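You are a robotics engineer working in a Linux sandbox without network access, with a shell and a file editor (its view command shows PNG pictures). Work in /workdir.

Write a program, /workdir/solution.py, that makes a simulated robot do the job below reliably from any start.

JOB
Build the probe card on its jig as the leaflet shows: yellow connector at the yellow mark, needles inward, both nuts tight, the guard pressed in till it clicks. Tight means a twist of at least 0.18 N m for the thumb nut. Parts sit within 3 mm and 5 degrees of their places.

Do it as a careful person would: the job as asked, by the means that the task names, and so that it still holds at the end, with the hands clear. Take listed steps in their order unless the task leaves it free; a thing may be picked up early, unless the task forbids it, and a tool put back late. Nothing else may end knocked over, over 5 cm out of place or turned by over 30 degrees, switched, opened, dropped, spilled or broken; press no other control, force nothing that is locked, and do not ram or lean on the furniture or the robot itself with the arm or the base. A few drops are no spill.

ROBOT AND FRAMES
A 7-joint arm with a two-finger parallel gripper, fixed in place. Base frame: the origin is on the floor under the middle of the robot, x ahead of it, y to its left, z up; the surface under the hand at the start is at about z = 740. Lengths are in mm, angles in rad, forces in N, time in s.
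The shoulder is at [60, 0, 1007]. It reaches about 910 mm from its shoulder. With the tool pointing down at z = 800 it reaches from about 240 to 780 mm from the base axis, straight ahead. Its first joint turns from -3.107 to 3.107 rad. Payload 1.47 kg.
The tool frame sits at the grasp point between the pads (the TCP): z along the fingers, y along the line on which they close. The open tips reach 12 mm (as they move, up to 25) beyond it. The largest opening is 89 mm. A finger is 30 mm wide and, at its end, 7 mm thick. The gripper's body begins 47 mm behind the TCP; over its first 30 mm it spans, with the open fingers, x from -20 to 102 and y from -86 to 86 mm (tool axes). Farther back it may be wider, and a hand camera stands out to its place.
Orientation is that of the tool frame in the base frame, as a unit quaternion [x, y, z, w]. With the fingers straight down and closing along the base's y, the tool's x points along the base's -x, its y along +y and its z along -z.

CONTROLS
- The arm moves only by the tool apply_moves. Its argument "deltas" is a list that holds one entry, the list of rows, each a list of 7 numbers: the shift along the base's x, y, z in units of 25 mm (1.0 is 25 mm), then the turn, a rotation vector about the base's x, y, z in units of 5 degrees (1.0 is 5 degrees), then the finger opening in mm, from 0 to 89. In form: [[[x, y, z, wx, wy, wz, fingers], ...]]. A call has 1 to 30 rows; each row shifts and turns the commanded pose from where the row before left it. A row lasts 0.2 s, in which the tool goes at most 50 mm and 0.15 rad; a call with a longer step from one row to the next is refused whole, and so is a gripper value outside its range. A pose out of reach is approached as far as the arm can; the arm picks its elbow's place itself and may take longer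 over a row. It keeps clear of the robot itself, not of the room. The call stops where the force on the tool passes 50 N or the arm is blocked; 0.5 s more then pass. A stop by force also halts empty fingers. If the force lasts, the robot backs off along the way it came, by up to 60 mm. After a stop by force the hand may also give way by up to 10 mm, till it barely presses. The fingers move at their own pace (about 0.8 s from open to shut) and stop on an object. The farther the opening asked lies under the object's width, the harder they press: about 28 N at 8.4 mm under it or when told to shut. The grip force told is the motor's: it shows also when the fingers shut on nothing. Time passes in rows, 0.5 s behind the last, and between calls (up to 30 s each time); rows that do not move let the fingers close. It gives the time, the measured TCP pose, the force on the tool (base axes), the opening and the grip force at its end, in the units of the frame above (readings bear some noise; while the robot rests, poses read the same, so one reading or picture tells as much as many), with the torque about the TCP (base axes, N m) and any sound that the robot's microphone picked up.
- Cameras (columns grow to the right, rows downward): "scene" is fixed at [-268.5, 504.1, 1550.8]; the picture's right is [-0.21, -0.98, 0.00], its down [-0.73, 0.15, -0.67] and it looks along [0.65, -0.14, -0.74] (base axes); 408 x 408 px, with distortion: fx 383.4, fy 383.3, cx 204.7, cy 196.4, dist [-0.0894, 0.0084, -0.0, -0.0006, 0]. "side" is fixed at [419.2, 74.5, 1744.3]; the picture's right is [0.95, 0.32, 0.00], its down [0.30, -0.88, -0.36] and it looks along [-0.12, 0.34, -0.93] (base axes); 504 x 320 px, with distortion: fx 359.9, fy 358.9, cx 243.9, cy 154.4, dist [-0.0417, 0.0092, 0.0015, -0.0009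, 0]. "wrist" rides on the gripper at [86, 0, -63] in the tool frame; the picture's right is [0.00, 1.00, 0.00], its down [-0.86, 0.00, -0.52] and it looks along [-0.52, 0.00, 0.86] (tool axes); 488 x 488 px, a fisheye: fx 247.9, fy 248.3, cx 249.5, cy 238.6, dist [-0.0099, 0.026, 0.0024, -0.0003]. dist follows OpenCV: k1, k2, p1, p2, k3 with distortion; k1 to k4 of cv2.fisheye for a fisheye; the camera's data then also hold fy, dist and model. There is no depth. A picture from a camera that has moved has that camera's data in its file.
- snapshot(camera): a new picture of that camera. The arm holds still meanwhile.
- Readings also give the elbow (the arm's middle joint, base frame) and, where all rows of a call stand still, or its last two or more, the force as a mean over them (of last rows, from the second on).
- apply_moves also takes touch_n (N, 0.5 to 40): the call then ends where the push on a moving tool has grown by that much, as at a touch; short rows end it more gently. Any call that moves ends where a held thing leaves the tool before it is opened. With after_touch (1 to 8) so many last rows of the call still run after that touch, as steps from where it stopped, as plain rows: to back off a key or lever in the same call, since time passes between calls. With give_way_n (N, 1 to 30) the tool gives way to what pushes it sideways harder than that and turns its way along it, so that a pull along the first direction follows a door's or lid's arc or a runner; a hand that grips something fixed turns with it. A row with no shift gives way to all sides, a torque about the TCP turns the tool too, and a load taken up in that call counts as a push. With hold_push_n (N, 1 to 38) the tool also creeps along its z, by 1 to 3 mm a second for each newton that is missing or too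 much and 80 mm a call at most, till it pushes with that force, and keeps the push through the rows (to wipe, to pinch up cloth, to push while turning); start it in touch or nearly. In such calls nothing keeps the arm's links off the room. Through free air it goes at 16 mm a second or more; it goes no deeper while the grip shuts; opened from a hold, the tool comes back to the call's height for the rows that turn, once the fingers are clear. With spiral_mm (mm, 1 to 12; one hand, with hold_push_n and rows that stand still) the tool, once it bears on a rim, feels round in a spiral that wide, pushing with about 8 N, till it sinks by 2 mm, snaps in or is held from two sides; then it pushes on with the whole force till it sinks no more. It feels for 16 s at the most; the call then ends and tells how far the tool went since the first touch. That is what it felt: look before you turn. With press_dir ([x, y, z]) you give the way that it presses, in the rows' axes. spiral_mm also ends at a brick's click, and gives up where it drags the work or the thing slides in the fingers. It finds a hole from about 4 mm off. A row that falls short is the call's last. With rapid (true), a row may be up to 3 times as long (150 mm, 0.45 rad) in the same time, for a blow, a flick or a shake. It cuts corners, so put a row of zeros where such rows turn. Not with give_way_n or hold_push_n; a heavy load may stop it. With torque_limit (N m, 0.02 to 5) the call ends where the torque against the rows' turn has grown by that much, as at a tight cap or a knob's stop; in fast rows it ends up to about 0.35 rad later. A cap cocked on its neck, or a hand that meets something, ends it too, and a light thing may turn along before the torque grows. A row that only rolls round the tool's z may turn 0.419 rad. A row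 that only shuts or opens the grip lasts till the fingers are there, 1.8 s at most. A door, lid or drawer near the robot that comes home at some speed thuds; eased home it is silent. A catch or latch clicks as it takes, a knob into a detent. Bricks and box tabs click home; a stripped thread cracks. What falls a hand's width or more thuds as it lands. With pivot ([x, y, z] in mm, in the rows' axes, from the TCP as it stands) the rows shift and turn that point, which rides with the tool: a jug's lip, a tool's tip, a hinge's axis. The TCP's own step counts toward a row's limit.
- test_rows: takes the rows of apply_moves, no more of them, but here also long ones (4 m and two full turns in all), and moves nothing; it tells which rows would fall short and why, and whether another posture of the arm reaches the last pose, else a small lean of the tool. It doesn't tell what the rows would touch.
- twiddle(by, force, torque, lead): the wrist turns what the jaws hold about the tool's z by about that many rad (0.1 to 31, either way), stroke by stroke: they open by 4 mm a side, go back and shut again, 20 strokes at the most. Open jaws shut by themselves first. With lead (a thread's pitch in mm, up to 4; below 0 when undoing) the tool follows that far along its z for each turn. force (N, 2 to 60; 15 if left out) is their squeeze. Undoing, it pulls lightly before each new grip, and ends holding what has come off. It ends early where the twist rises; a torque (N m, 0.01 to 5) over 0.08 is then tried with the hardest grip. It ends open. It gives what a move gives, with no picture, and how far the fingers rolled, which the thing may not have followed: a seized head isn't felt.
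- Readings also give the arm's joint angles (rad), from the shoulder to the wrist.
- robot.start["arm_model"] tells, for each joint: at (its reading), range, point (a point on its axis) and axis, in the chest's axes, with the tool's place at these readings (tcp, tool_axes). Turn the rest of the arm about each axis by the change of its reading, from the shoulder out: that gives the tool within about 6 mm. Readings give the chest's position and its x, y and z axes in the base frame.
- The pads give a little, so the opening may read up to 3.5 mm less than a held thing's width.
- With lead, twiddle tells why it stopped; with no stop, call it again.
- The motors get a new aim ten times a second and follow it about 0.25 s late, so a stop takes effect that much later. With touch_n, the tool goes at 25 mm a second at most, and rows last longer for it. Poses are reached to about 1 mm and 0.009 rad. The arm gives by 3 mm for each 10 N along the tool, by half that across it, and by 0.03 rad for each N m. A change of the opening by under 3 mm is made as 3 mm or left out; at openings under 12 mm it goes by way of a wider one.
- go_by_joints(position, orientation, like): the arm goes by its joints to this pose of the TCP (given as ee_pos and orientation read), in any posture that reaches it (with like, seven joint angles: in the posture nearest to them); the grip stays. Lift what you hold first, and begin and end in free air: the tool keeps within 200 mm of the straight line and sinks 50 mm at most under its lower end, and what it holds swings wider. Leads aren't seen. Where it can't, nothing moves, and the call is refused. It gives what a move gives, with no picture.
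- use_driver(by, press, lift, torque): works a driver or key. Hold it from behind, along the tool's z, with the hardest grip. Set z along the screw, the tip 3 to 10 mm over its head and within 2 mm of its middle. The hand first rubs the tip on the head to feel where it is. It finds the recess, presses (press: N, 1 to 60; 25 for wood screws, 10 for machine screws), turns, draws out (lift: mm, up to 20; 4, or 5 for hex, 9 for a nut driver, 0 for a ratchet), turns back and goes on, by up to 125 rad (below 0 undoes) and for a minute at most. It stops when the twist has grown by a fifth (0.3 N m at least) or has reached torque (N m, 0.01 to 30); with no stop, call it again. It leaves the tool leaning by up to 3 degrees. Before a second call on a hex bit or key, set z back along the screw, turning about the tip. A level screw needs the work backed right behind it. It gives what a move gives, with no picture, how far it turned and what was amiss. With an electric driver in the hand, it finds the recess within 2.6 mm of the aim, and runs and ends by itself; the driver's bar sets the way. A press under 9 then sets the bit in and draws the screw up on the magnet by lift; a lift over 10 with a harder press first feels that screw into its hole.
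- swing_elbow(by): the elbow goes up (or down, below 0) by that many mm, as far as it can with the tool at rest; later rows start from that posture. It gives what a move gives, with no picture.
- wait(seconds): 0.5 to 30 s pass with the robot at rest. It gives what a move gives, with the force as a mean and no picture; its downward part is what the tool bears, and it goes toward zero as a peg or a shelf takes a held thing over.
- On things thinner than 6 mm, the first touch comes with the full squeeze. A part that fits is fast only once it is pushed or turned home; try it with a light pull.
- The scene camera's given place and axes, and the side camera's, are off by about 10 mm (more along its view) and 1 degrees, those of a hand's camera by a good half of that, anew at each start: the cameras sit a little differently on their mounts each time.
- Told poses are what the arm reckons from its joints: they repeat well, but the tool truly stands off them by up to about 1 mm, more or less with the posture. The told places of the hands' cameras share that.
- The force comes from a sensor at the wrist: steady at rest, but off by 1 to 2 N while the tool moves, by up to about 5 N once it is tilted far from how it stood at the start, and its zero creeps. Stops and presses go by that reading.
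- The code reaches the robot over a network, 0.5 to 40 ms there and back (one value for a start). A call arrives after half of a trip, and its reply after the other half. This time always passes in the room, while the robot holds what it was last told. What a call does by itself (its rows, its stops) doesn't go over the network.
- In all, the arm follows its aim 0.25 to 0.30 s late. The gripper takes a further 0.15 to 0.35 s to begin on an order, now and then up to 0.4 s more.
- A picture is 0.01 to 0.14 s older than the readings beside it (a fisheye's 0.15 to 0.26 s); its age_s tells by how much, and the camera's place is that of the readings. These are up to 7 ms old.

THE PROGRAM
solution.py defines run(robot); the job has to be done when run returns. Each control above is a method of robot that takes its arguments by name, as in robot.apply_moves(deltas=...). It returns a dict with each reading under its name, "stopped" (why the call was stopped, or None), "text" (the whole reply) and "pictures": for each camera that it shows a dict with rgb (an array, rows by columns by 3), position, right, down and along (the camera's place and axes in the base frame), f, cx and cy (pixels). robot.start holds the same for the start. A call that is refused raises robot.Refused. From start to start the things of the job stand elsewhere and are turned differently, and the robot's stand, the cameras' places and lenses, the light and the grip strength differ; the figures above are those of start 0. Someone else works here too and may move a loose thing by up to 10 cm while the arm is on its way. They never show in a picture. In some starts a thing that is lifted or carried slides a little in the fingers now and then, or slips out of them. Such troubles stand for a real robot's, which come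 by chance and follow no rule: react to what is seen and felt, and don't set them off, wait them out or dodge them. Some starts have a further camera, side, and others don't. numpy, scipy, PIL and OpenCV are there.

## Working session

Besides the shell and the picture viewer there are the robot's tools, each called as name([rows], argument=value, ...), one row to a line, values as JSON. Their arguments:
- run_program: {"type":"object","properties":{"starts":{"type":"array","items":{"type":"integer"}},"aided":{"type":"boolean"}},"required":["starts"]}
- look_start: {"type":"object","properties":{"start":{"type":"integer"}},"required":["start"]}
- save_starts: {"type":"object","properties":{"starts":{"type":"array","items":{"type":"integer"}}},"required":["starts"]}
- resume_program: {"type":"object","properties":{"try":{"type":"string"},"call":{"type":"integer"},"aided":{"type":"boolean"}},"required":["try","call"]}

Start 0 reads:
time: 0.0
ee_pos: [352.3, 158.4, 1018.3]
orientation: [-0.003, 1.0, -0.002, -0.001]
force: [0.0, 0.0, 0.0]
ft_torque: [0.0, 0.0, 0.0]
width: 88.8
finger_force: 0.0
joint angles: [1.047, -0.559, -0.443, 2.351, -0.239, 1.314, -2.419]
elbow: [22.1, -110.9, 1280.9]
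chest position: [0.1, -0.0, 1007.0]
chest axes: [[1.0, 0.0002, 0.0], [-0.0002, 1.0, 0.0], [0.0, 0.0, 1.0]]
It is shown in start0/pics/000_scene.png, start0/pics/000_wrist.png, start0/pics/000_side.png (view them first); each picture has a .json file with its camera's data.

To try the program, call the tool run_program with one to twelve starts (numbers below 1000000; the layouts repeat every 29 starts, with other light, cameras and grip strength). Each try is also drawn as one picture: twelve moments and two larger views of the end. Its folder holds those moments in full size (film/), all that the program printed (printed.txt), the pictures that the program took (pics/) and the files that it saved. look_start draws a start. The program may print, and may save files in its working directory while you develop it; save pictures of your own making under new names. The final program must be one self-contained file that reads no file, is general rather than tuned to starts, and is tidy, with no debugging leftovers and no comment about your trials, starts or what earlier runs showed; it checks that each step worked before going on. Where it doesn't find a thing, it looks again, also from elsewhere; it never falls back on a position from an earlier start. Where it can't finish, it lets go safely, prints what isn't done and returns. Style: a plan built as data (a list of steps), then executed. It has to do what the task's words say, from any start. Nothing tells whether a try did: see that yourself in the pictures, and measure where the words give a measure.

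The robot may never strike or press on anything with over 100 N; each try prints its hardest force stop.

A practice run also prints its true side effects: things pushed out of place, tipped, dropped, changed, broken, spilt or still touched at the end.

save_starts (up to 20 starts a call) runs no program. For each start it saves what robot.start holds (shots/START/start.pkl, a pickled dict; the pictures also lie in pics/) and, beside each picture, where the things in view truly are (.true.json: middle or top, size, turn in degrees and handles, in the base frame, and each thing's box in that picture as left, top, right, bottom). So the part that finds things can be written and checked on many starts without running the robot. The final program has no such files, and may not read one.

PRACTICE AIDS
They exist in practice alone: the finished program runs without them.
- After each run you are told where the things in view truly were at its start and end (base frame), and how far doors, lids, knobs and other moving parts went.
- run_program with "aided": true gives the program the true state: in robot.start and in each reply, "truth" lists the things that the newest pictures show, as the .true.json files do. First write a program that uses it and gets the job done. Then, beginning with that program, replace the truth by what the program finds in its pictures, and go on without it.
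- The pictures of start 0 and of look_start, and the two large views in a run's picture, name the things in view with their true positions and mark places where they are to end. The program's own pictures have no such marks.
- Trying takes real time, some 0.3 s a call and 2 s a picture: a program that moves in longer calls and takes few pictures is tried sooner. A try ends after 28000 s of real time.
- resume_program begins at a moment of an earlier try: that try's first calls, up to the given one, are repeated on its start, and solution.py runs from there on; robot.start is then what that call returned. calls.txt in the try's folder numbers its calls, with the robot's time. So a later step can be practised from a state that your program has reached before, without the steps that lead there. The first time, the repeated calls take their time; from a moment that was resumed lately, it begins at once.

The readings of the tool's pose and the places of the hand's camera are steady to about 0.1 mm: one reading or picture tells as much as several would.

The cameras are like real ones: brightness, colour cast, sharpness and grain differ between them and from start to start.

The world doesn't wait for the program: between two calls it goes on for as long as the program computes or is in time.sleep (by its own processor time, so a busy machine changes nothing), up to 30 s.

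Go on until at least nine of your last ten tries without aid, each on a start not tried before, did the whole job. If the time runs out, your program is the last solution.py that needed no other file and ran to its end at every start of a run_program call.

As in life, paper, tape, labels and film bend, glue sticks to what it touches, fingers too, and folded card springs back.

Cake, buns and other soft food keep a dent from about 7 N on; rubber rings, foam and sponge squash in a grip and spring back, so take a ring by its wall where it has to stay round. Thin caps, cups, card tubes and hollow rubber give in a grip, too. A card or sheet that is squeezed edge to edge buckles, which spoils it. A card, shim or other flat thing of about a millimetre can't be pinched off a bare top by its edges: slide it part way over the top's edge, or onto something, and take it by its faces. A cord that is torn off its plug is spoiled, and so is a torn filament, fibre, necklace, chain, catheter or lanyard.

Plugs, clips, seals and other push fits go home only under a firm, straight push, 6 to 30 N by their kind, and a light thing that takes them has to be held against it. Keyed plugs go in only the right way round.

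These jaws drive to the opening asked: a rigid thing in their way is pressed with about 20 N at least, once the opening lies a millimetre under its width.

```bash
cd /workdir; ls -laR . | head -50; cat start0/pics/*.json
```

```text
.:
total 16
drwxr-xr-x  4 agent agent 4096 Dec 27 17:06 .
drwxr-xr-x 22 root  root  4096 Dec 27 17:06 ..
drwxr-xr-x  2 agent agent 4096 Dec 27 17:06 pics
drwxr-xr-x  3 agent agent 4096 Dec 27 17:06 start0

./pics:
total 8
drwxr-xr-x 2 agent agent 4096 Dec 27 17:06 .
drwxr-xr-x 4 agent agent 4096 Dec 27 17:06 ..

./start0:
total 12
drwxr-xr-x 3 agent agent 4096 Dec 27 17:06 .
drwxr-xr-x 4 agent agent 4096 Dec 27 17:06 ..
drwxr-xr-x 2 agent agent 4096 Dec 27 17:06 pics

./start0/pics:
total 836
drwxr-xr-x 2 agent agent   4096 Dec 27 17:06 .
drwxr-xr-x 3 agent agent   4096 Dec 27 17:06 ..
-rw-r--r-- 1 agent agent    274 Jan  1  1970 000_scene.json
-rw-r--r-- 1 agent agent 274790 Jan  1  1970 000_scene.png
-rw-r--r-- 1 agent agent    271 Jan  1  1970 000_side.json
-rw-r--r-- 1 agent agent 248729 Jan  1  1970 000_side.png
-rw-r--r-- 1 agent agent    268 Jan  1  1970 000_wrist.json
-rw-r--r-- 1 agent agent 305349 Jan  1  1970 000_wrist.png
{"position": [-268.5, 504.1, 1550.8], "right": [-0.2072, -0.9783, 0.0], "down": [-0.7279, 0.1542, -0.6682], "along": [0.6537, -0.1385, -0.744], "f": 383.4, "cx": 204.7, "cy": 196.4, "fy": 383.3, "dist": [-0.0894, 0.0084, -0.0, -0.0006, 0], "model": "radial", "age_s": 0.126}{"position": [419.2, 74.5, 1744.3], "right": [0.9474, 0.3199, 0.0], "down": [0.298, -0.8826, -0.3636], "along": [-0.1163, 0.3445, -0.9316], "f": 359.9, "cx": 243.9, "cy": 154.4, "fy": 358.9, "dist": [-0.0417, 0.0092, 0.0015, -0.0009, 0], "model": "radial", "age_s": 0.11}{"position": [266.3, 157.5, 1082.1], "right": [-0.0065, 1.0, -0.0028], "down":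 [0.8563, 0.007, 0.5165], "along": [0.5165, 0.001, -0.8563], "f": 247.9, "cx": 249.5, "cy": 238.6, "fy": 248.3, "dist": [-0.0099, 0.026, 0.0024, -0.0003], "model": "fisheye", "age_s": 0.234}
```

View /workdir/start0/pics/000_scene.png

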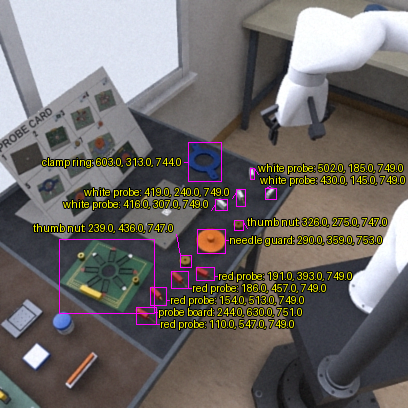

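View /workdir/start0/pics/000_wrist.png

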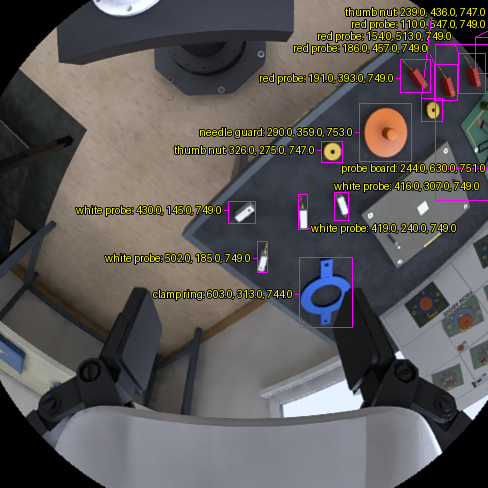

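View /workdir/start0/pics/000_side.png

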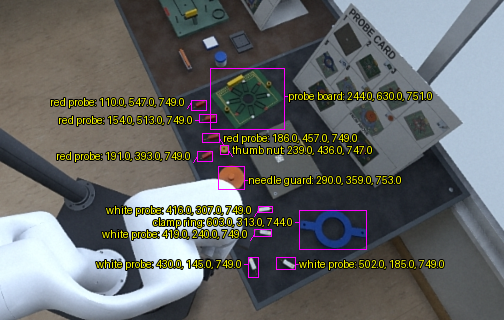

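save_starts(starts=[0,1,2,3,4,5,6,7,8,9,10,11,12,13,14,15,16,17,18,19])

```text
shots/0: start.pkl, pics/000_scene.true.json, pics/000_wrist.true.json, pics/000_side.true.json
shots/1: start.pkl, pics/000_scene.true.json, pics/000_wrist.true.json, pics/000_side.true.json
shots/2: start.pkl, pics/000_scene.true.json, pics/000_wrist.true.json, pics/000_side.true.json
shots/3: start.pkl, pics/000_scene.true.json, pics/000_wrist.true.json, pics/000_side.true.json
shots/4: start.pkl, pics/000_scene.true.json, pics/000_wrist.true.json, pics/000_side.true.json
shots/5: start.pkl, pics/000_scene.true.json, pics/000_wrist.true.json, pics/000_side.true.json
shots/6: start.pkl, pics/000_scene.true.json, pics/000_wrist.true.json, pics/000_side.true.json
shots/7: start.pkl, pics/000_scene.true.json, pics/000_wrist.true.json, pics/000_side.true.json
shots/8: start.pkl, pics/000_scene.true.json, pics/000_wrist.true.json, pics/000_side.true.json
shots/9: start.pkl, pics/000_scene.true.json, pics/000_wrist.true.json, pics/000_side.true.json
shots/10: start.pkl, pics/000_scene.true.json, pics/000_wrist.true.json, pics/000_side.true.json
shots/11: start.pkl, pics/000_scene.true.json, pics/000_wrist.true.json, pics/000_side.true.json
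shots/12: start.pkl, pics/000_scene.true.json, pics/000_wrist.true.json, pics/000_side.true.json
shots/13: start.pkl, pics/000_scene.true.json, pics/000_wrist.true.json, pics/000_side.true.json
shots/14: start.pkl, pics/000_scene.true.json, pics/000_wrist.true.json, pics/000_side.true.json
shots/15: start.pkl, pics/000_scene.true.json, pics/000_wrist.true.json, pics/000_side.true.json
shots/16: start.pkl, pics/000_scene.true.json, pics/000_wrist.true.json, pics/000_side.true.json
shots/17: start.pkl, pics/000_scene.true.json, pics/000_wrist.true.json, pics/000_side.true.json
shots/18: start.pkl, pics/000_scene.true.json, pics/000_wrist.true.json, pics/000_side.true.json
shots/19: start.pkl, pics/000_scene.true.json, pics/000_wrist.true.json, pics/000_side.true.json
```

look_start(start=1)

```text
time: 0.0
ee_pos: [357.6, 340.6, 1045.2]
orientation: [-0.001, 1.0, 0.0, 0.0]
force: [0.0, 0.0, 0.0]
ft_torque: [0.0, 0.0, 0.0]
width: 88.8
finger_force: 0.1
joint angles: [0.827, -0.093, 0.024, 1.918, 0.002, 1.314, -2.292]
elbow: [75.9, 18.9, 1304.0]
chest position: [0.1, -0.1, 1006.9]
chest axes: [[1.0, 0.0002, 0.0], [-0.0002, 1.0, 0.0], [0.0, 0.0, 1.0]]
pictures: runs/002_start1/pics/000_scene.png, runs/002_start1/pics/000_wrist.png, runs/002_start1/pics/000_side.png
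```

```bash
cd /workdir; ls -R shots/0 runs | head -40; cat shots/0/pics/000_scene.true.json; python3 -c "
import pickle
s=pickle.load(open('shots/0/start.pkl','rb'))
for k,v in s.items():
    if k=='pictures':
        for c,p in v.items(): print(c,{a:(b.shape if a=='rgb' else b) for a,b in p.items()})
    else: print(k,v)
"; nproc; free -g; python3 -c "import cv2,scipy,numpy,sys;print(cv2.__version__,scipy.__version__,numpy.__version__,sys.version)"
```

```text
runs:
002_start1

runs/002_start1:
pics

runs/002_start1/pics:
000_scene.json
000_scene.png
000_side.json
000_side.png
000_wrist.json
000_wrist.png

shots/0:
pics
start.pkl

shots/0/pics:
000_scene.json
000_scene.png
000_scene.true.json
000_side.json
000_side.png
000_side.true.json
000_wrist.json
000_wrist.png
000_wrist.true.json
{"time_s": 0.0, "things": [{"name": "probe board", "centre": [244.0, 630.0, 751.0], "size": [184.0, 146.0, 21.0], "yaw": 54.0, "tilt": 0, "foot_top_z": [740.0, 761.0], "box": [59, 239, 154, 313]}, {"name": "red probe", "centre": [186.0, 457.0, 749.0], "size": [53.0, 10.0, 18.0], "yaw": 35.0, "tilt": 0, "foot_top_z": [740.0, 758.0], "box": [171, 271, 188, 288]}, {"name": "white probe", "centre": [416.0, 307.0, 749.0], "size": [53.0, 10.0, 18.0], "yaw": -152.0, "tilt": 0, "foot_top_z": [740.0, 758.0], "box": [215, 199, 227, 210]}, {"name": "red probe", "centre": [191.0, 393.0, 749.0], "size": [53.0, 10.0, 18.0], "yaw": 49.0, "tilt": 0, "foot_top_z": [740.0, 758.0], "box": [196, 267, 214, 280]}, {"name": "white probe", "centre": [430.0, 145.0, 749.0], "size": [53.0, 10.0, 18.0], "yaw": 131.0, "tilt": 0, "foot_top_z": [740.0, 758.0], "box": [265, 188, 276, 199]}, {"name": "red probe", "centre": [154.0, 513.0, 749.0], "size": [53.0, 10.0, 18.0], "yaw": 33.0, "tilt": 0, "foot_top_z": [740.0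, 758.0], "box": [150, 287, 166, 305]}, {"name": "white probe", "centre": [419.0, 240.0, 749.0], "size": [53.0, 10.0, 18.0], "yaw": 8.0, "tilt": 0, "foot_top_z": [740.0, 758.0], "box": [236, 189, 245, 206]}, {"name": "red probe", "centre": [110.0, 547.0, 749.0], "size": [53.0, 10.0, 18.0], "yaw": 48.0, "tilt": 0, "foot_top_z": [740.0, 758.0], "box": [136, 307, 156, 324]}, {"name": "white probe", "centre": [502.0, 185.0, 749.0], "size": [53.0, 10.0, 18.0], "yaw": -11.0, "tilt": 0, "foot_top_z": [740.0, 758.0], "box": [250, 168, 254, 179]}, {"name": "clamp ring", "centre": [603.0, 313.0, 744.0], "size": [182.0, 104.0, 9.0], "yaw": -169.0, "tilt": 0, "foot_top_z": [740.0, 749.0], "box": [188, 142, 221, 181]}, {"name": "thumb nut", "centre": [239.0, 436.0, 747.0], "size": [26.0, 26.0, 15.0], "yaw": 79.0, "tilt": 0, "foot_top_z": [740.0, 755.0], "box": [180, 255, 191, 267]}, {"name": "thumb nut", "centre": [326.0, 275.0, 747.0], "size": [26.0, 26.0, 15.0], "yaw": 169.0, "tilt": 0, "foot_top_z": [740.0, 755.0], "box": [234, 220, 243, 230]}, {"name": "needle guard", "centre": [290.0, 359.0, 753.0], "size": [74.0, 74.0, 26.0], "yaw": 116.0, "tilt": 0, "foot_top_z": [740.0, 766.0], "box": [197, 229, 225, 253]}]}stopped None
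text time: 0.0
ee_pos: [352.3, 158.4, 1018.3]
orientation: [-0.003, 1.0, -0.002, -0.001]
force: [0.0, 0.0, 0.0]
ft_torque: [0.0, 0.0, 0.0]
width: 88.8
finger_force: 0.0
joint angles: [1.047, -0.559, -0.443, 2.351, -0.239, 1.314, -2.419]
elbow: [22.1, -110.9, 1280.9]
chest position: [0.1, -0.0, 1007.0]
chest axes: [[1.0, 0.0002, 0.0], [-0.0002, 1.0, 0.0], [0.0, 0.0, 1.0]]
time 0.0
ee_pos [352.3, 158.4, 1018.3]
orientation [-0.003, 1.0, -0.002, -0.001]
force [0.0, 0.0, 0.0]
ft_torque [0.0, 0.0, 0.0]
width 88.8
finger_force 0.0
joint angles [1.047, -0.559, -0.443, 2.351, -0.239, 1.314, -2.419]
elbow [22.1, -110.9, 1280.9]
chest position [0.1, -0.0, 1007.0]
chest axes [[1.0, 0.0002, 0.0], [-0.0002, 1.0, 0.0], [0.0, 0.0, 1.0]]
scene {'position': array([-268.5,  504.1, 1550.8]), 'right': array([-0.2072, -0.9783,  0.    ]), 'down': array([-0.7279,  0.1542, -0.6682]), 'along': array([ 0.6537, -0.1385, -0.744 ]), 'f': 383.4, 'cx': 204.7, 'cy': 196.4, 'fy': 383.3, 'dist': array([-0.0894,  0.0084, -0.    , -0.0006,  0.    ]), 'model': 'radial', 'age_s': 0.126, 'rgb': (408, 408, 3)}
wrist {'position': array([ 266.3,  157.5, 1082.1]), 'right': array([-0.0065,  1.    , -0.0028]), 'down': array([0.8563, 0.007 , 0.5165]), 'along': array([ 0.5165,  0.001 , -0.8563]), 'f': 247.9, 'cx': 249.5, 'cy': 238.6, 'fy': 248.3, 'dist': array([-0.0099,  0.026 ,  0.0024, -0.0003]), 'model': 'fisheye', 'age_s': 0.234, 'rgb': (488, 488, 3)}
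side {'position': array([ 419.2,   74.5, 1744.3]), 'right': array([0.9474, 0.3199, 0.    ]), 'down': array([ 0.298 , -0.8826, -0.3636]), 'along': array([-0.1163,  0.3445, -0.9316]), 'f': 359.9, 'cx': 243.9, 'cy': 154.4, 'fy': 358.9, 'dist': array([-0.0417,  0.0092,  0.0015, -0.0009,  0.    ]), 'model': 'radial', 'age_s': 0.11, 'rgb': (320, 504, 3)}
arm_model {'at': [1.0479, -0.55816, -0.44262, 2.35166, -0.23894, 1.31388, -2.41868], 'range': [[-3.05433, 3.05433], [-2.02458, 2.05949], [-3.05433, 3.05433], [-0.05236, 3.15905], [-3.05433, 3.05433], [-1.65806, 3.10669], [-3.05433, 3.05433]], 'point': [[60.0, 0.0, 0.0], [60.0, 0.0, 0.0], [-17.5, -134.5, 248.5], [22.1, -110.8, 273.7], [295.8, 108.6, 258.4], [295.8, 108.6, 258.4], [352.4, 158.9, 161.2]], 'axis': [[0.0, 0.0, 1.0], [-0.8664, 0.4994, 0.0], [-0.2645, -0.4589, 0.8482], [-0.6015, 0.766, 0.2268], [0.7216, 0.6428, -0.257], [-0.6655, 0.7464, -0.002], [-0.001, -0.0035, -1.0]], 'slides': [False, False, False, False, False, False, False], 'tcp': [352.3, 158.3, 11.4], 'tool_axes': [[-1.0, -0.0052, 0.001], [-0.0052, 1.0, -0.0035], [-0.001, -0.0035, -1.0]]}
2
               total        used        free      shared  buff/cache   available
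Mem:               3           0           3           0           0           3
Swap:              0           0           0
4.12.0 1.16.1 2.3.5 3.13.15 (main, Aug  5 2026, 12:25:43) [GCC 15.3.0]
```

View /workdir/runs/002_start1/pics/000_scene.png

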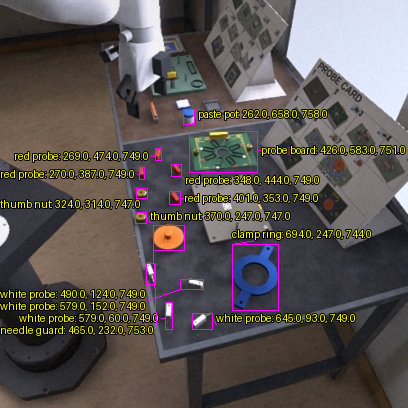

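View /workdir/runs/002_start1/pics/000_wrist.png

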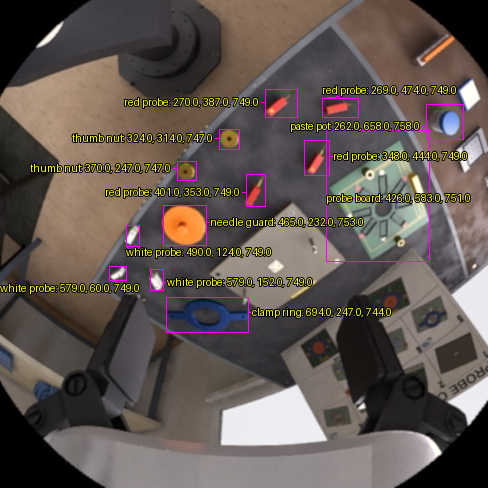

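```bash
cd /workdir; mkdir -p tmp; cat > tmp/m.py <<'E'
import pickle,cv2,numpy as np,sys
def sheet(cam,ids,name,cols=3,sc=1):
    ims=[]
    for i in ids:
        s=pickle.load(open(f'shots/{i}/start.pkl','rb'))
        if cam not in s['pictures']: continue
        im=s['pictures'][cam]['rgb'][:,:,::-1].copy()
        c=np.zeros((520,520,3),np.uint8); h,w=im.shape[:2]; h=min(h,520);w=min(w,520); c[:h,:w]=im[:h,:w]
        cv2.putText(c,str(i),(5,20),0,0.7,(0,255,255),2)
        ims.append(c)
    while len(ims)%cols: ims.append(ims[0]*0)
    cv2.imwrite(name,np.vstack([np.hstack(ims[i:i+cols]) for i in range(0,len(ims),cols)]))
sheet('scene',range(0,9),'tmp/a.png')
sheet('wrist',range(0,9),'tmp/b.png')
for i in range(20):
    s=pickle.load(open(f'shots/{i}/start.pkl','rb'))
    print(i,s['ee_pos'],s['orientation'],{c:(p['rgb'].shape[:2],p['f']) for c,p in s['pictures'].items()}, s['chest position'])
E
python3 tmp/m.py
```

```text
0 [352.3, 158.4, 1018.3] [-0.003, 1.0, -0.002, -0.001] {'scene': ((408, 408), 383.4), 'wrist': ((488, 488), 247.9), 'side': ((320, 504), 359.9)} [0.1, -0.0, 1007.0]
1 [357.6, 340.6, 1045.2] [-0.001, 1.0, 0.0, 0.0] {'scene': ((408, 408), 400.6), 'wrist': ((488, 488), 247.9), 'side': ((320, 504), 397.8)} [0.1, -0.1, 1006.9]
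2 [374.9, 321.0, 1017.3] [0.0, 1.0, -0.001, 0.0] {'scene': ((408, 408), 412.2), 'wrist': ((488, 488), 247.9), 'side': ((320, 504), 357.7)} [0.1, -0.1, 1007.1]
3 [414.5, 18.9, 1046.8] [-0.001, 1.0, 0.001, 0.001] {'scene': ((408, 408), 493.7), 'wrist': ((488, 488), 247.9), 'side': ((320, 504), 305.6)} [-0.1, -0.4, 1006.8]
4 [450.1, 107.8, 1007.2] [0.001, 1.0, 0.0, 0.0] {'scene': ((408, 408), 383.5), 'wrist': ((488, 488), 247.9), 'side': ((320, 504), 423.9)} [0.1, 0.1, 1007.0]
5 [436.6, 35.5, 1016.2] [0.0, 1.0, 0.0, 0.0] {'scene': ((408, 408), 510.1), 'wrist': ((488, 488), 247.9), 'side': ((320, 504), 316.0)} [0.1, -0.1, 1006.8]
6 [475.8, 66.3, 1002.1] [0.0, 1.0, 0.0, 0.0] {'scene': ((408, 408), 447.9), 'wrist': ((488, 488), 247.9), 'side': ((320, 504), 340.0)} [0.2, 0.0, 1007.1]
7 [371.6, 275.5, 1080.0] [0.0, 1.0, 0.0, 0.001] {'scene': ((408, 408), 356.3), 'wrist': ((488, 488), 247.9), 'side': ((320, 504), 423.9)} [-0.1, -0.0, 1007.0]
8 [447.3, 79.1, 1100.4] [0.0, 1.0, 0.0, 0.0] {'scene': ((408, 408), 366.0), 'wrist': ((488, 488), 247.9), 'side': ((320, 504), 423.9)} [-0.1, -0.0, 1007.2]
9 [348.3, 384.2, 1084.3] [0.0, 1.0, 0.0, 0.001] {'scene': ((408, 408), 333.0), 'wrist': ((488, 488), 247.9), 'side': ((320, 504), 387.4)} [0.0, 0.1, 1007.2]
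10 [418.4, 267.0, 1065.5] [0.001, 1.0, 0.0, 0.001] {'scene': ((408, 408), 356.0), 'wrist': ((488, 488), 247.9), 'side': ((320, 504), 423.9)} [-0.0, 0.1, 1007.1]
11 [377.1, 267.8, 1061.2] [-0.001, 1.0, 0.0, -0.001] {'scene': ((408, 408), 385.1), 'wrist': ((488, 488), 247.9), 'side': ((320, 504), 343.7)} [-0.1, 0.1, 1007.1]
12 [80.7, 457.4, 1079.7] [0.0, 1.0, 0.0, 0.0] {'scene': ((408, 408), 331.8), 'wrist': ((488, 488), 247.9), 'side': ((320, 504), 281.8)} [-0.0, 0.0, 1007.0]
13 [424.1, 128.0, 1056.9] [0.0, 1.0, 0.0, 0.0] {'scene': ((408, 408), 473.3), 'wrist': ((488, 488), 247.9), 'side': ((320, 504), 423.9)} [-0.0, 0.2, 1006.9]
14 [99.6, 364.9, 1015.1] [-0.001, 1.0, 0.0, 0.0] {'scene': ((408, 408), 407.9), 'wrist': ((488, 488), 247.9), 'side': ((320, 504), 331.1)} [0.1, 0.1, 1006.9]
15 [246.0, 417.0, 1099.8] [0.0, 1.0, 0.001, 0.0] {'scene': ((408, 408), 382.3), 'wrist': ((488, 488), 247.9), 'side': ((320, 504), 416.5)} [-0.1, 0.2, 1007.0]
16 [7.0, 440.6, 1061.4] [0.0, 1.0, 0.0, 0.0] {'scene': ((408, 408), 350.9), 'wrist': ((488, 488), 247.9), 'side': ((320, 504), 423.9)} [-0.1, -0.0, 1006.9]
17 [278.6, 445.9, 1029.0] [0.0, 1.0, 0.0, 0.0] {'scene': ((408, 408), 510.1), 'wrist': ((488, 488), 247.9), 'side': ((320, 504), 368.6)} [0.1, -0.0, 1007.1]
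18 [358.3, 34.3, 1106.4] [0.0, 1.0, 0.0, 0.001] {'scene': ((408, 408), 353.4), 'wrist': ((488, 488), 247.9), 'side': ((320, 504), 310.0)} [0.2, 0.2, 1006.9]
19 [371.1, 287.5, 1079.6] [-0.001, 1.0, 0.0, 0.0] {'scene': ((408, 408), 339.6), 'wrist': ((488, 488), 247.9), 'side': ((320, 504), 423.9)} [-0.1, -0.0, 1006.9]
```

View /workdir/tmp/a.png

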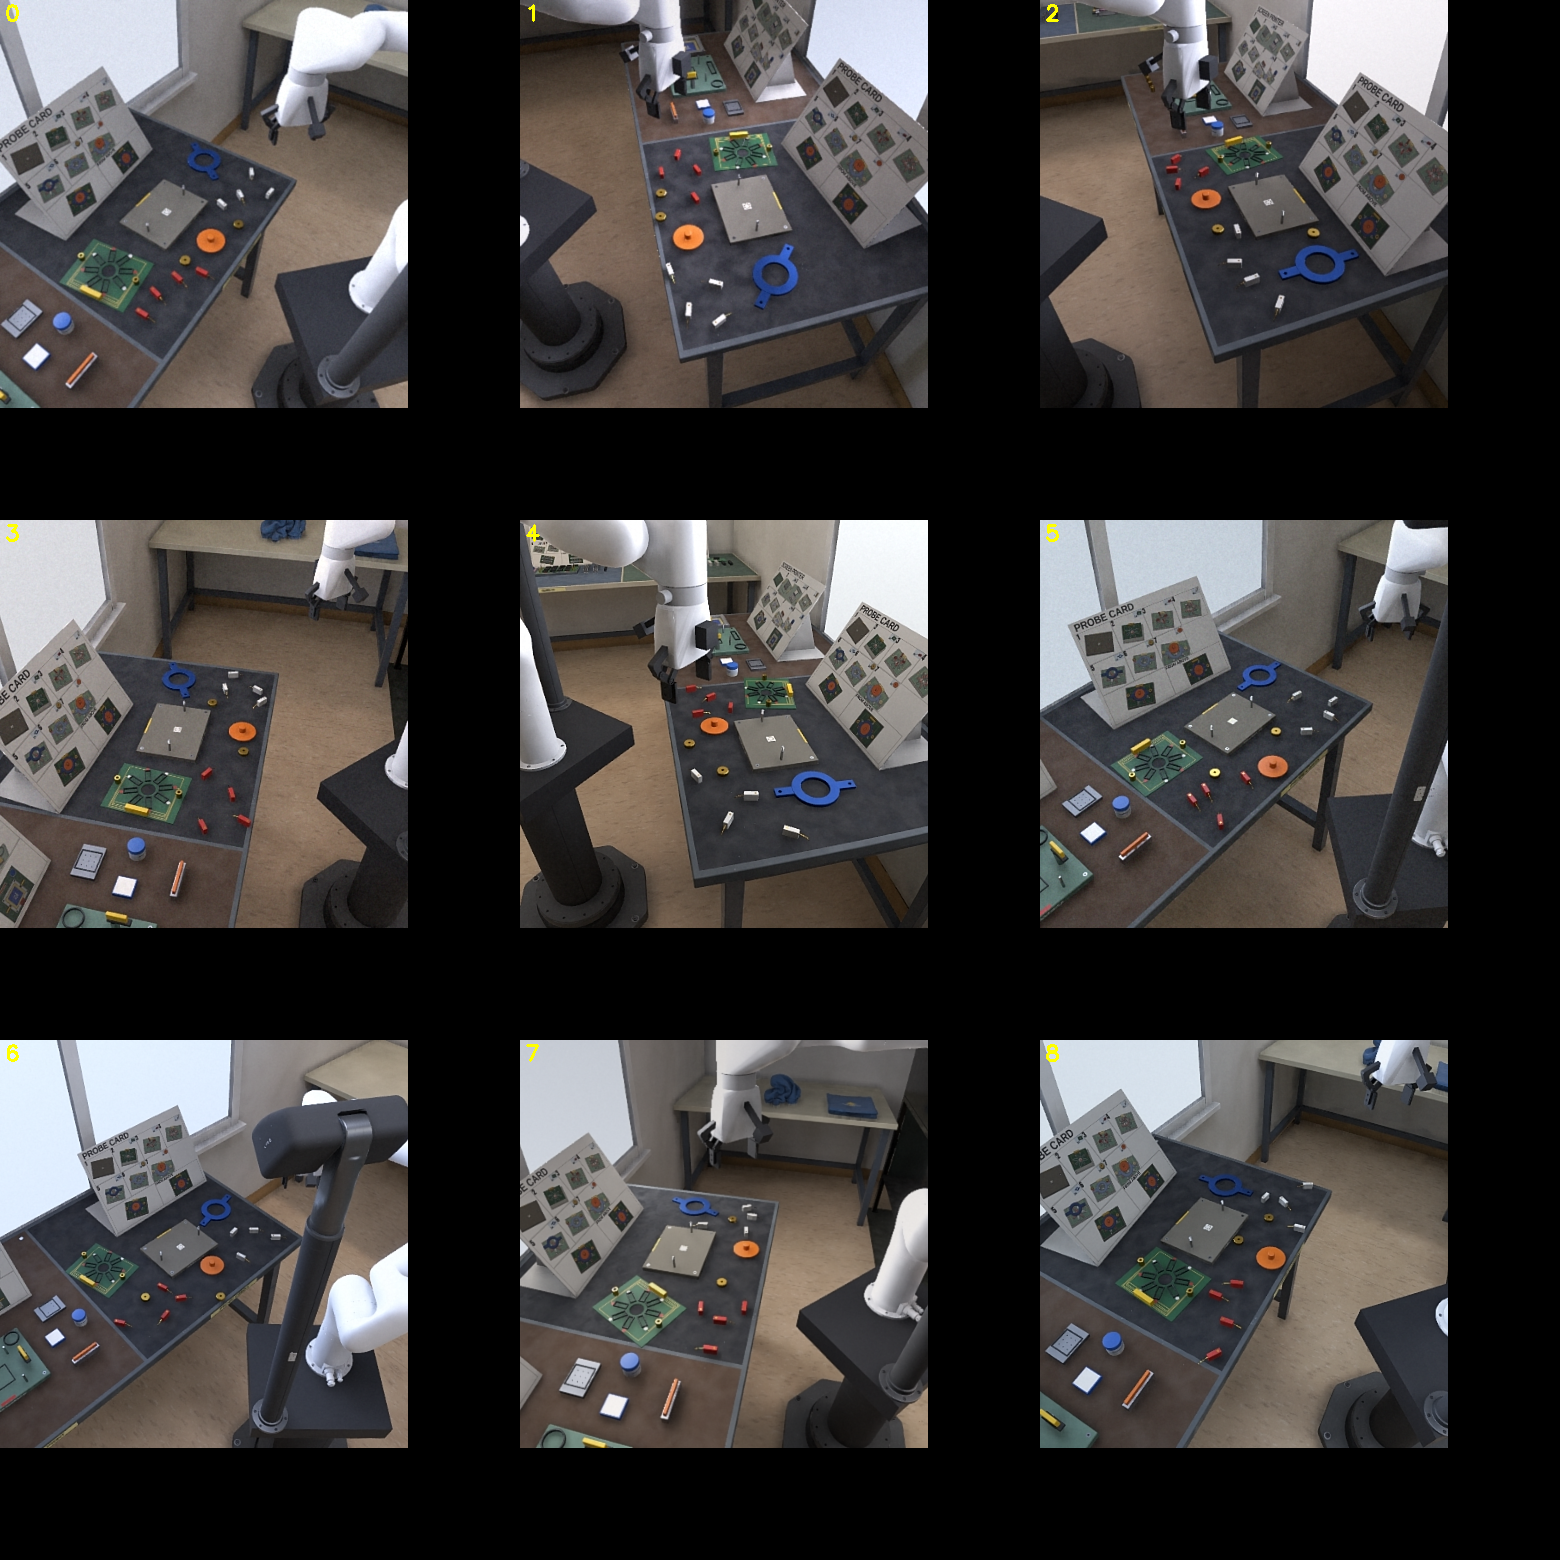

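View /workdir/tmp/b.png

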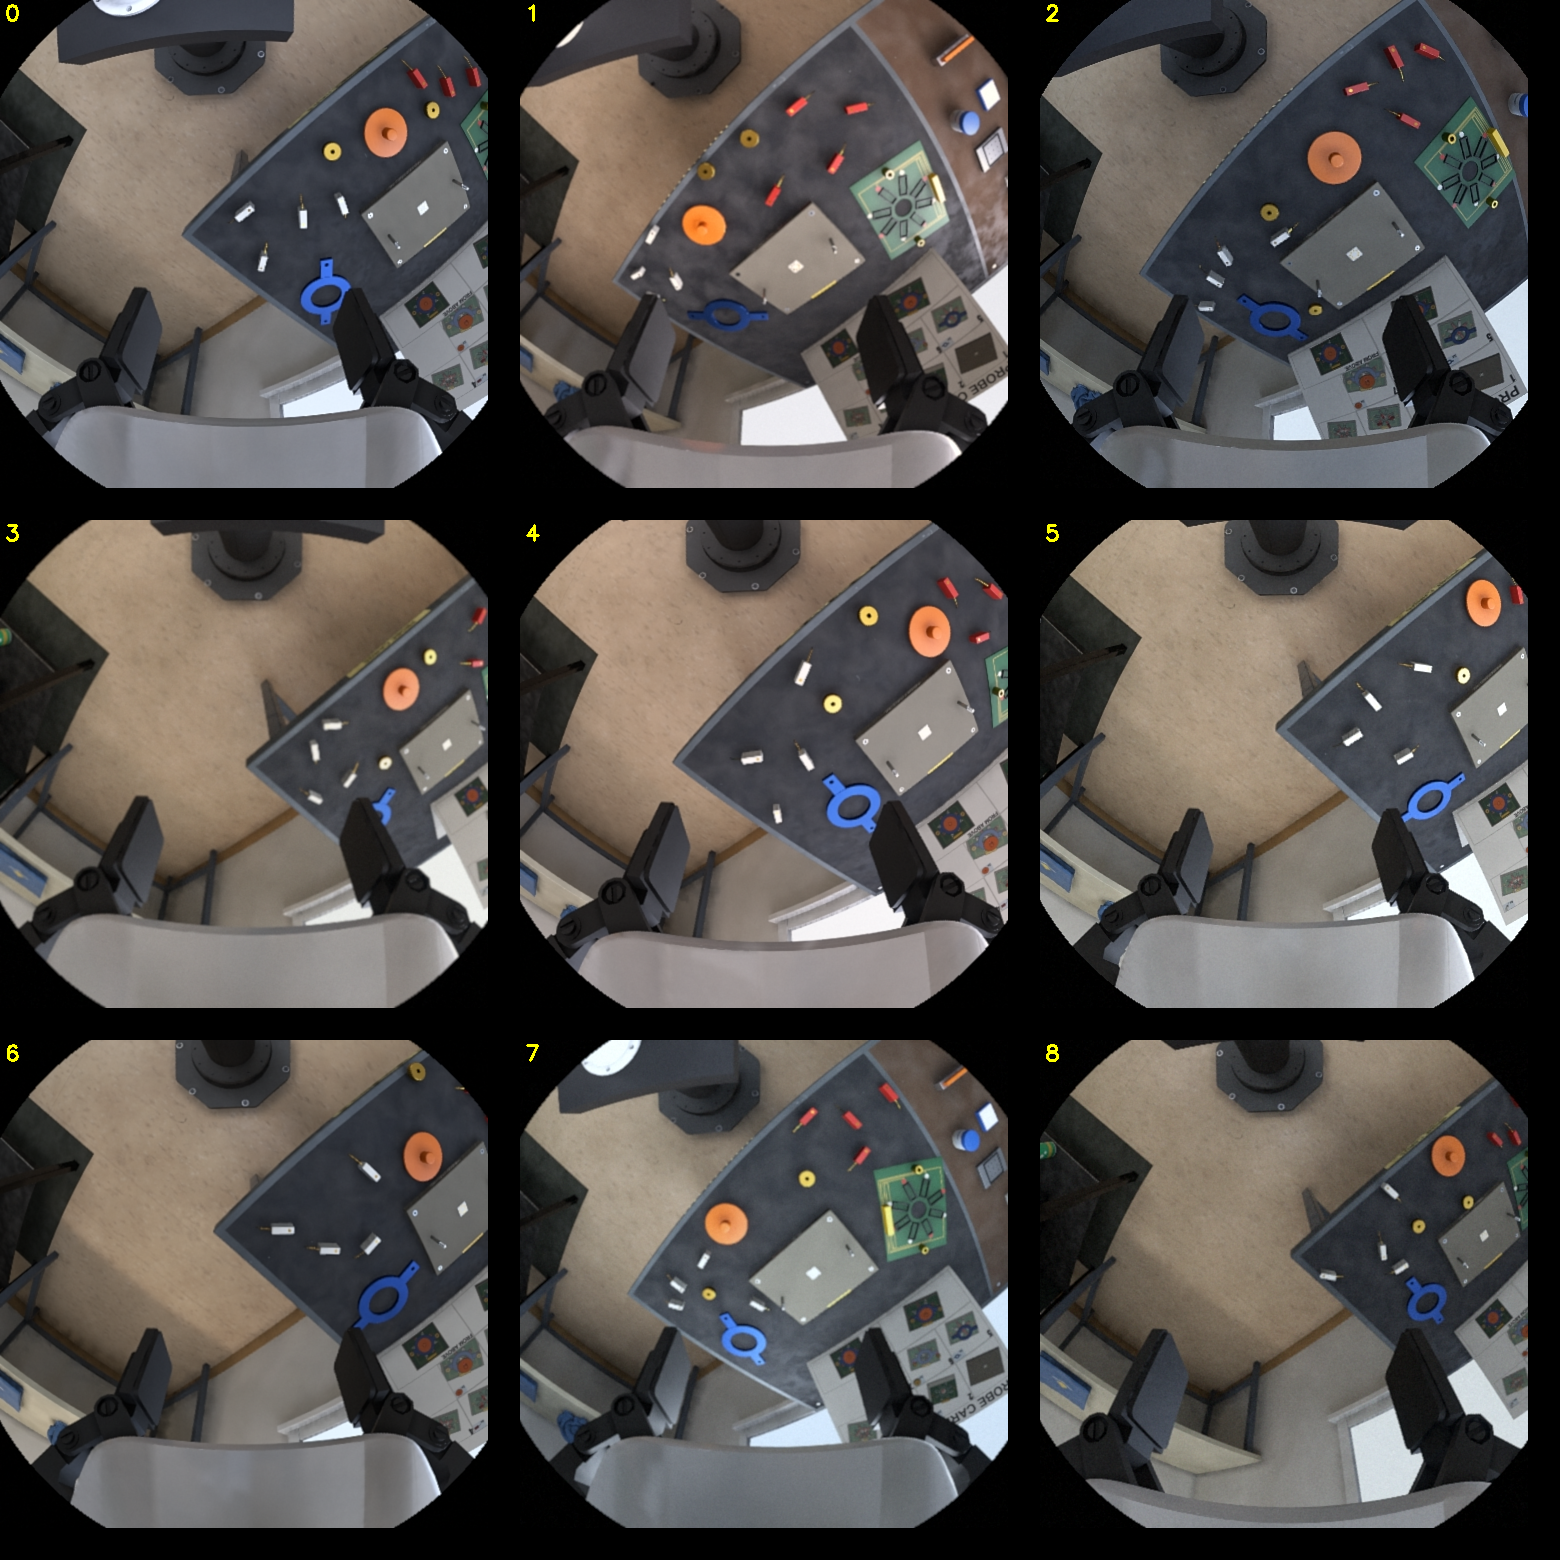

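save_starts(starts=[20,21,22,23,24,25,26,27,28,29,30,31,32,33,34,35,36,37,38,39])

```text
shots/20: start.pkl, pics/000_scene.true.json, pics/000_wrist.true.json, pics/000_side.true.json
shots/21: start.pkl, pics/000_scene.true.json, pics/000_wrist.true.json, pics/000_side.true.json
shots/22: start.pkl, pics/000_scene.true.json, pics/000_wrist.true.json, pics/000_side.true.json
shots/23: start.pkl, pics/000_scene.true.json, pics/000_wrist.true.json, pics/000_side.true.json
shots/24: start.pkl, pics/000_scene.true.json, pics/000_wrist.true.json, pics/000_side.true.json
shots/25: start.pkl, pics/000_scene.true.json, pics/000_wrist.true.json, pics/000_side.true.json
shots/26: start.pkl, pics/000_scene.true.json, pics/000_wrist.true.json, pics/000_side.true.json
shots/27: start.pkl, pics/000_scene.true.json, pics/000_wrist.true.json, pics/000_side.true.json
shots/28: start.pkl, pics/000_scene.true.json, pics/000_wrist.true.json, pics/000_side.true.json
shots/29: start.pkl, pics/000_scene.true.json, pics/000_wrist.true.json, pics/000_side.true.json
shots/30: start.pkl, pics/000_scene.true.json, pics/000_wrist.true.json, pics/000_side.true.json
shots/31: start.pkl, pics/000_scene.true.json, pics/000_wrist.true.json, pics/000_side.true.json
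shots/32: start.pkl, pics/000_scene.true.json, pics/000_wrist.true.json, pics/000_side.true.json
shots/33: start.pkl, pics/000_scene.true.json, pics/000_wrist.true.json, pics/000_side.true.json
shots/34: start.pkl, pics/000_scene.true.json, pics/000_wrist.true.json, pics/000_side.true.json
shots/35: start.pkl, pics/000_scene.true.json, pics/000_wrist.true.json, pics/000_side.true.json
shots/36: start.pkl, pics/000_scene.true.json, pics/000_wrist.true.json, pics/000_side.true.json
shots/37: start.pkl, pics/000_scene.true.json, pics/000_wrist.true.json, pics/000_side.true.json
shots/38: start.pkl, pics/000_scene.true.json, pics/000_wrist.true.json, pics/000_side.true.json
shots/39: start.pkl, pics/000_scene.true.json, pics/000_wrist.true.json, pics/000_side.true.json
```

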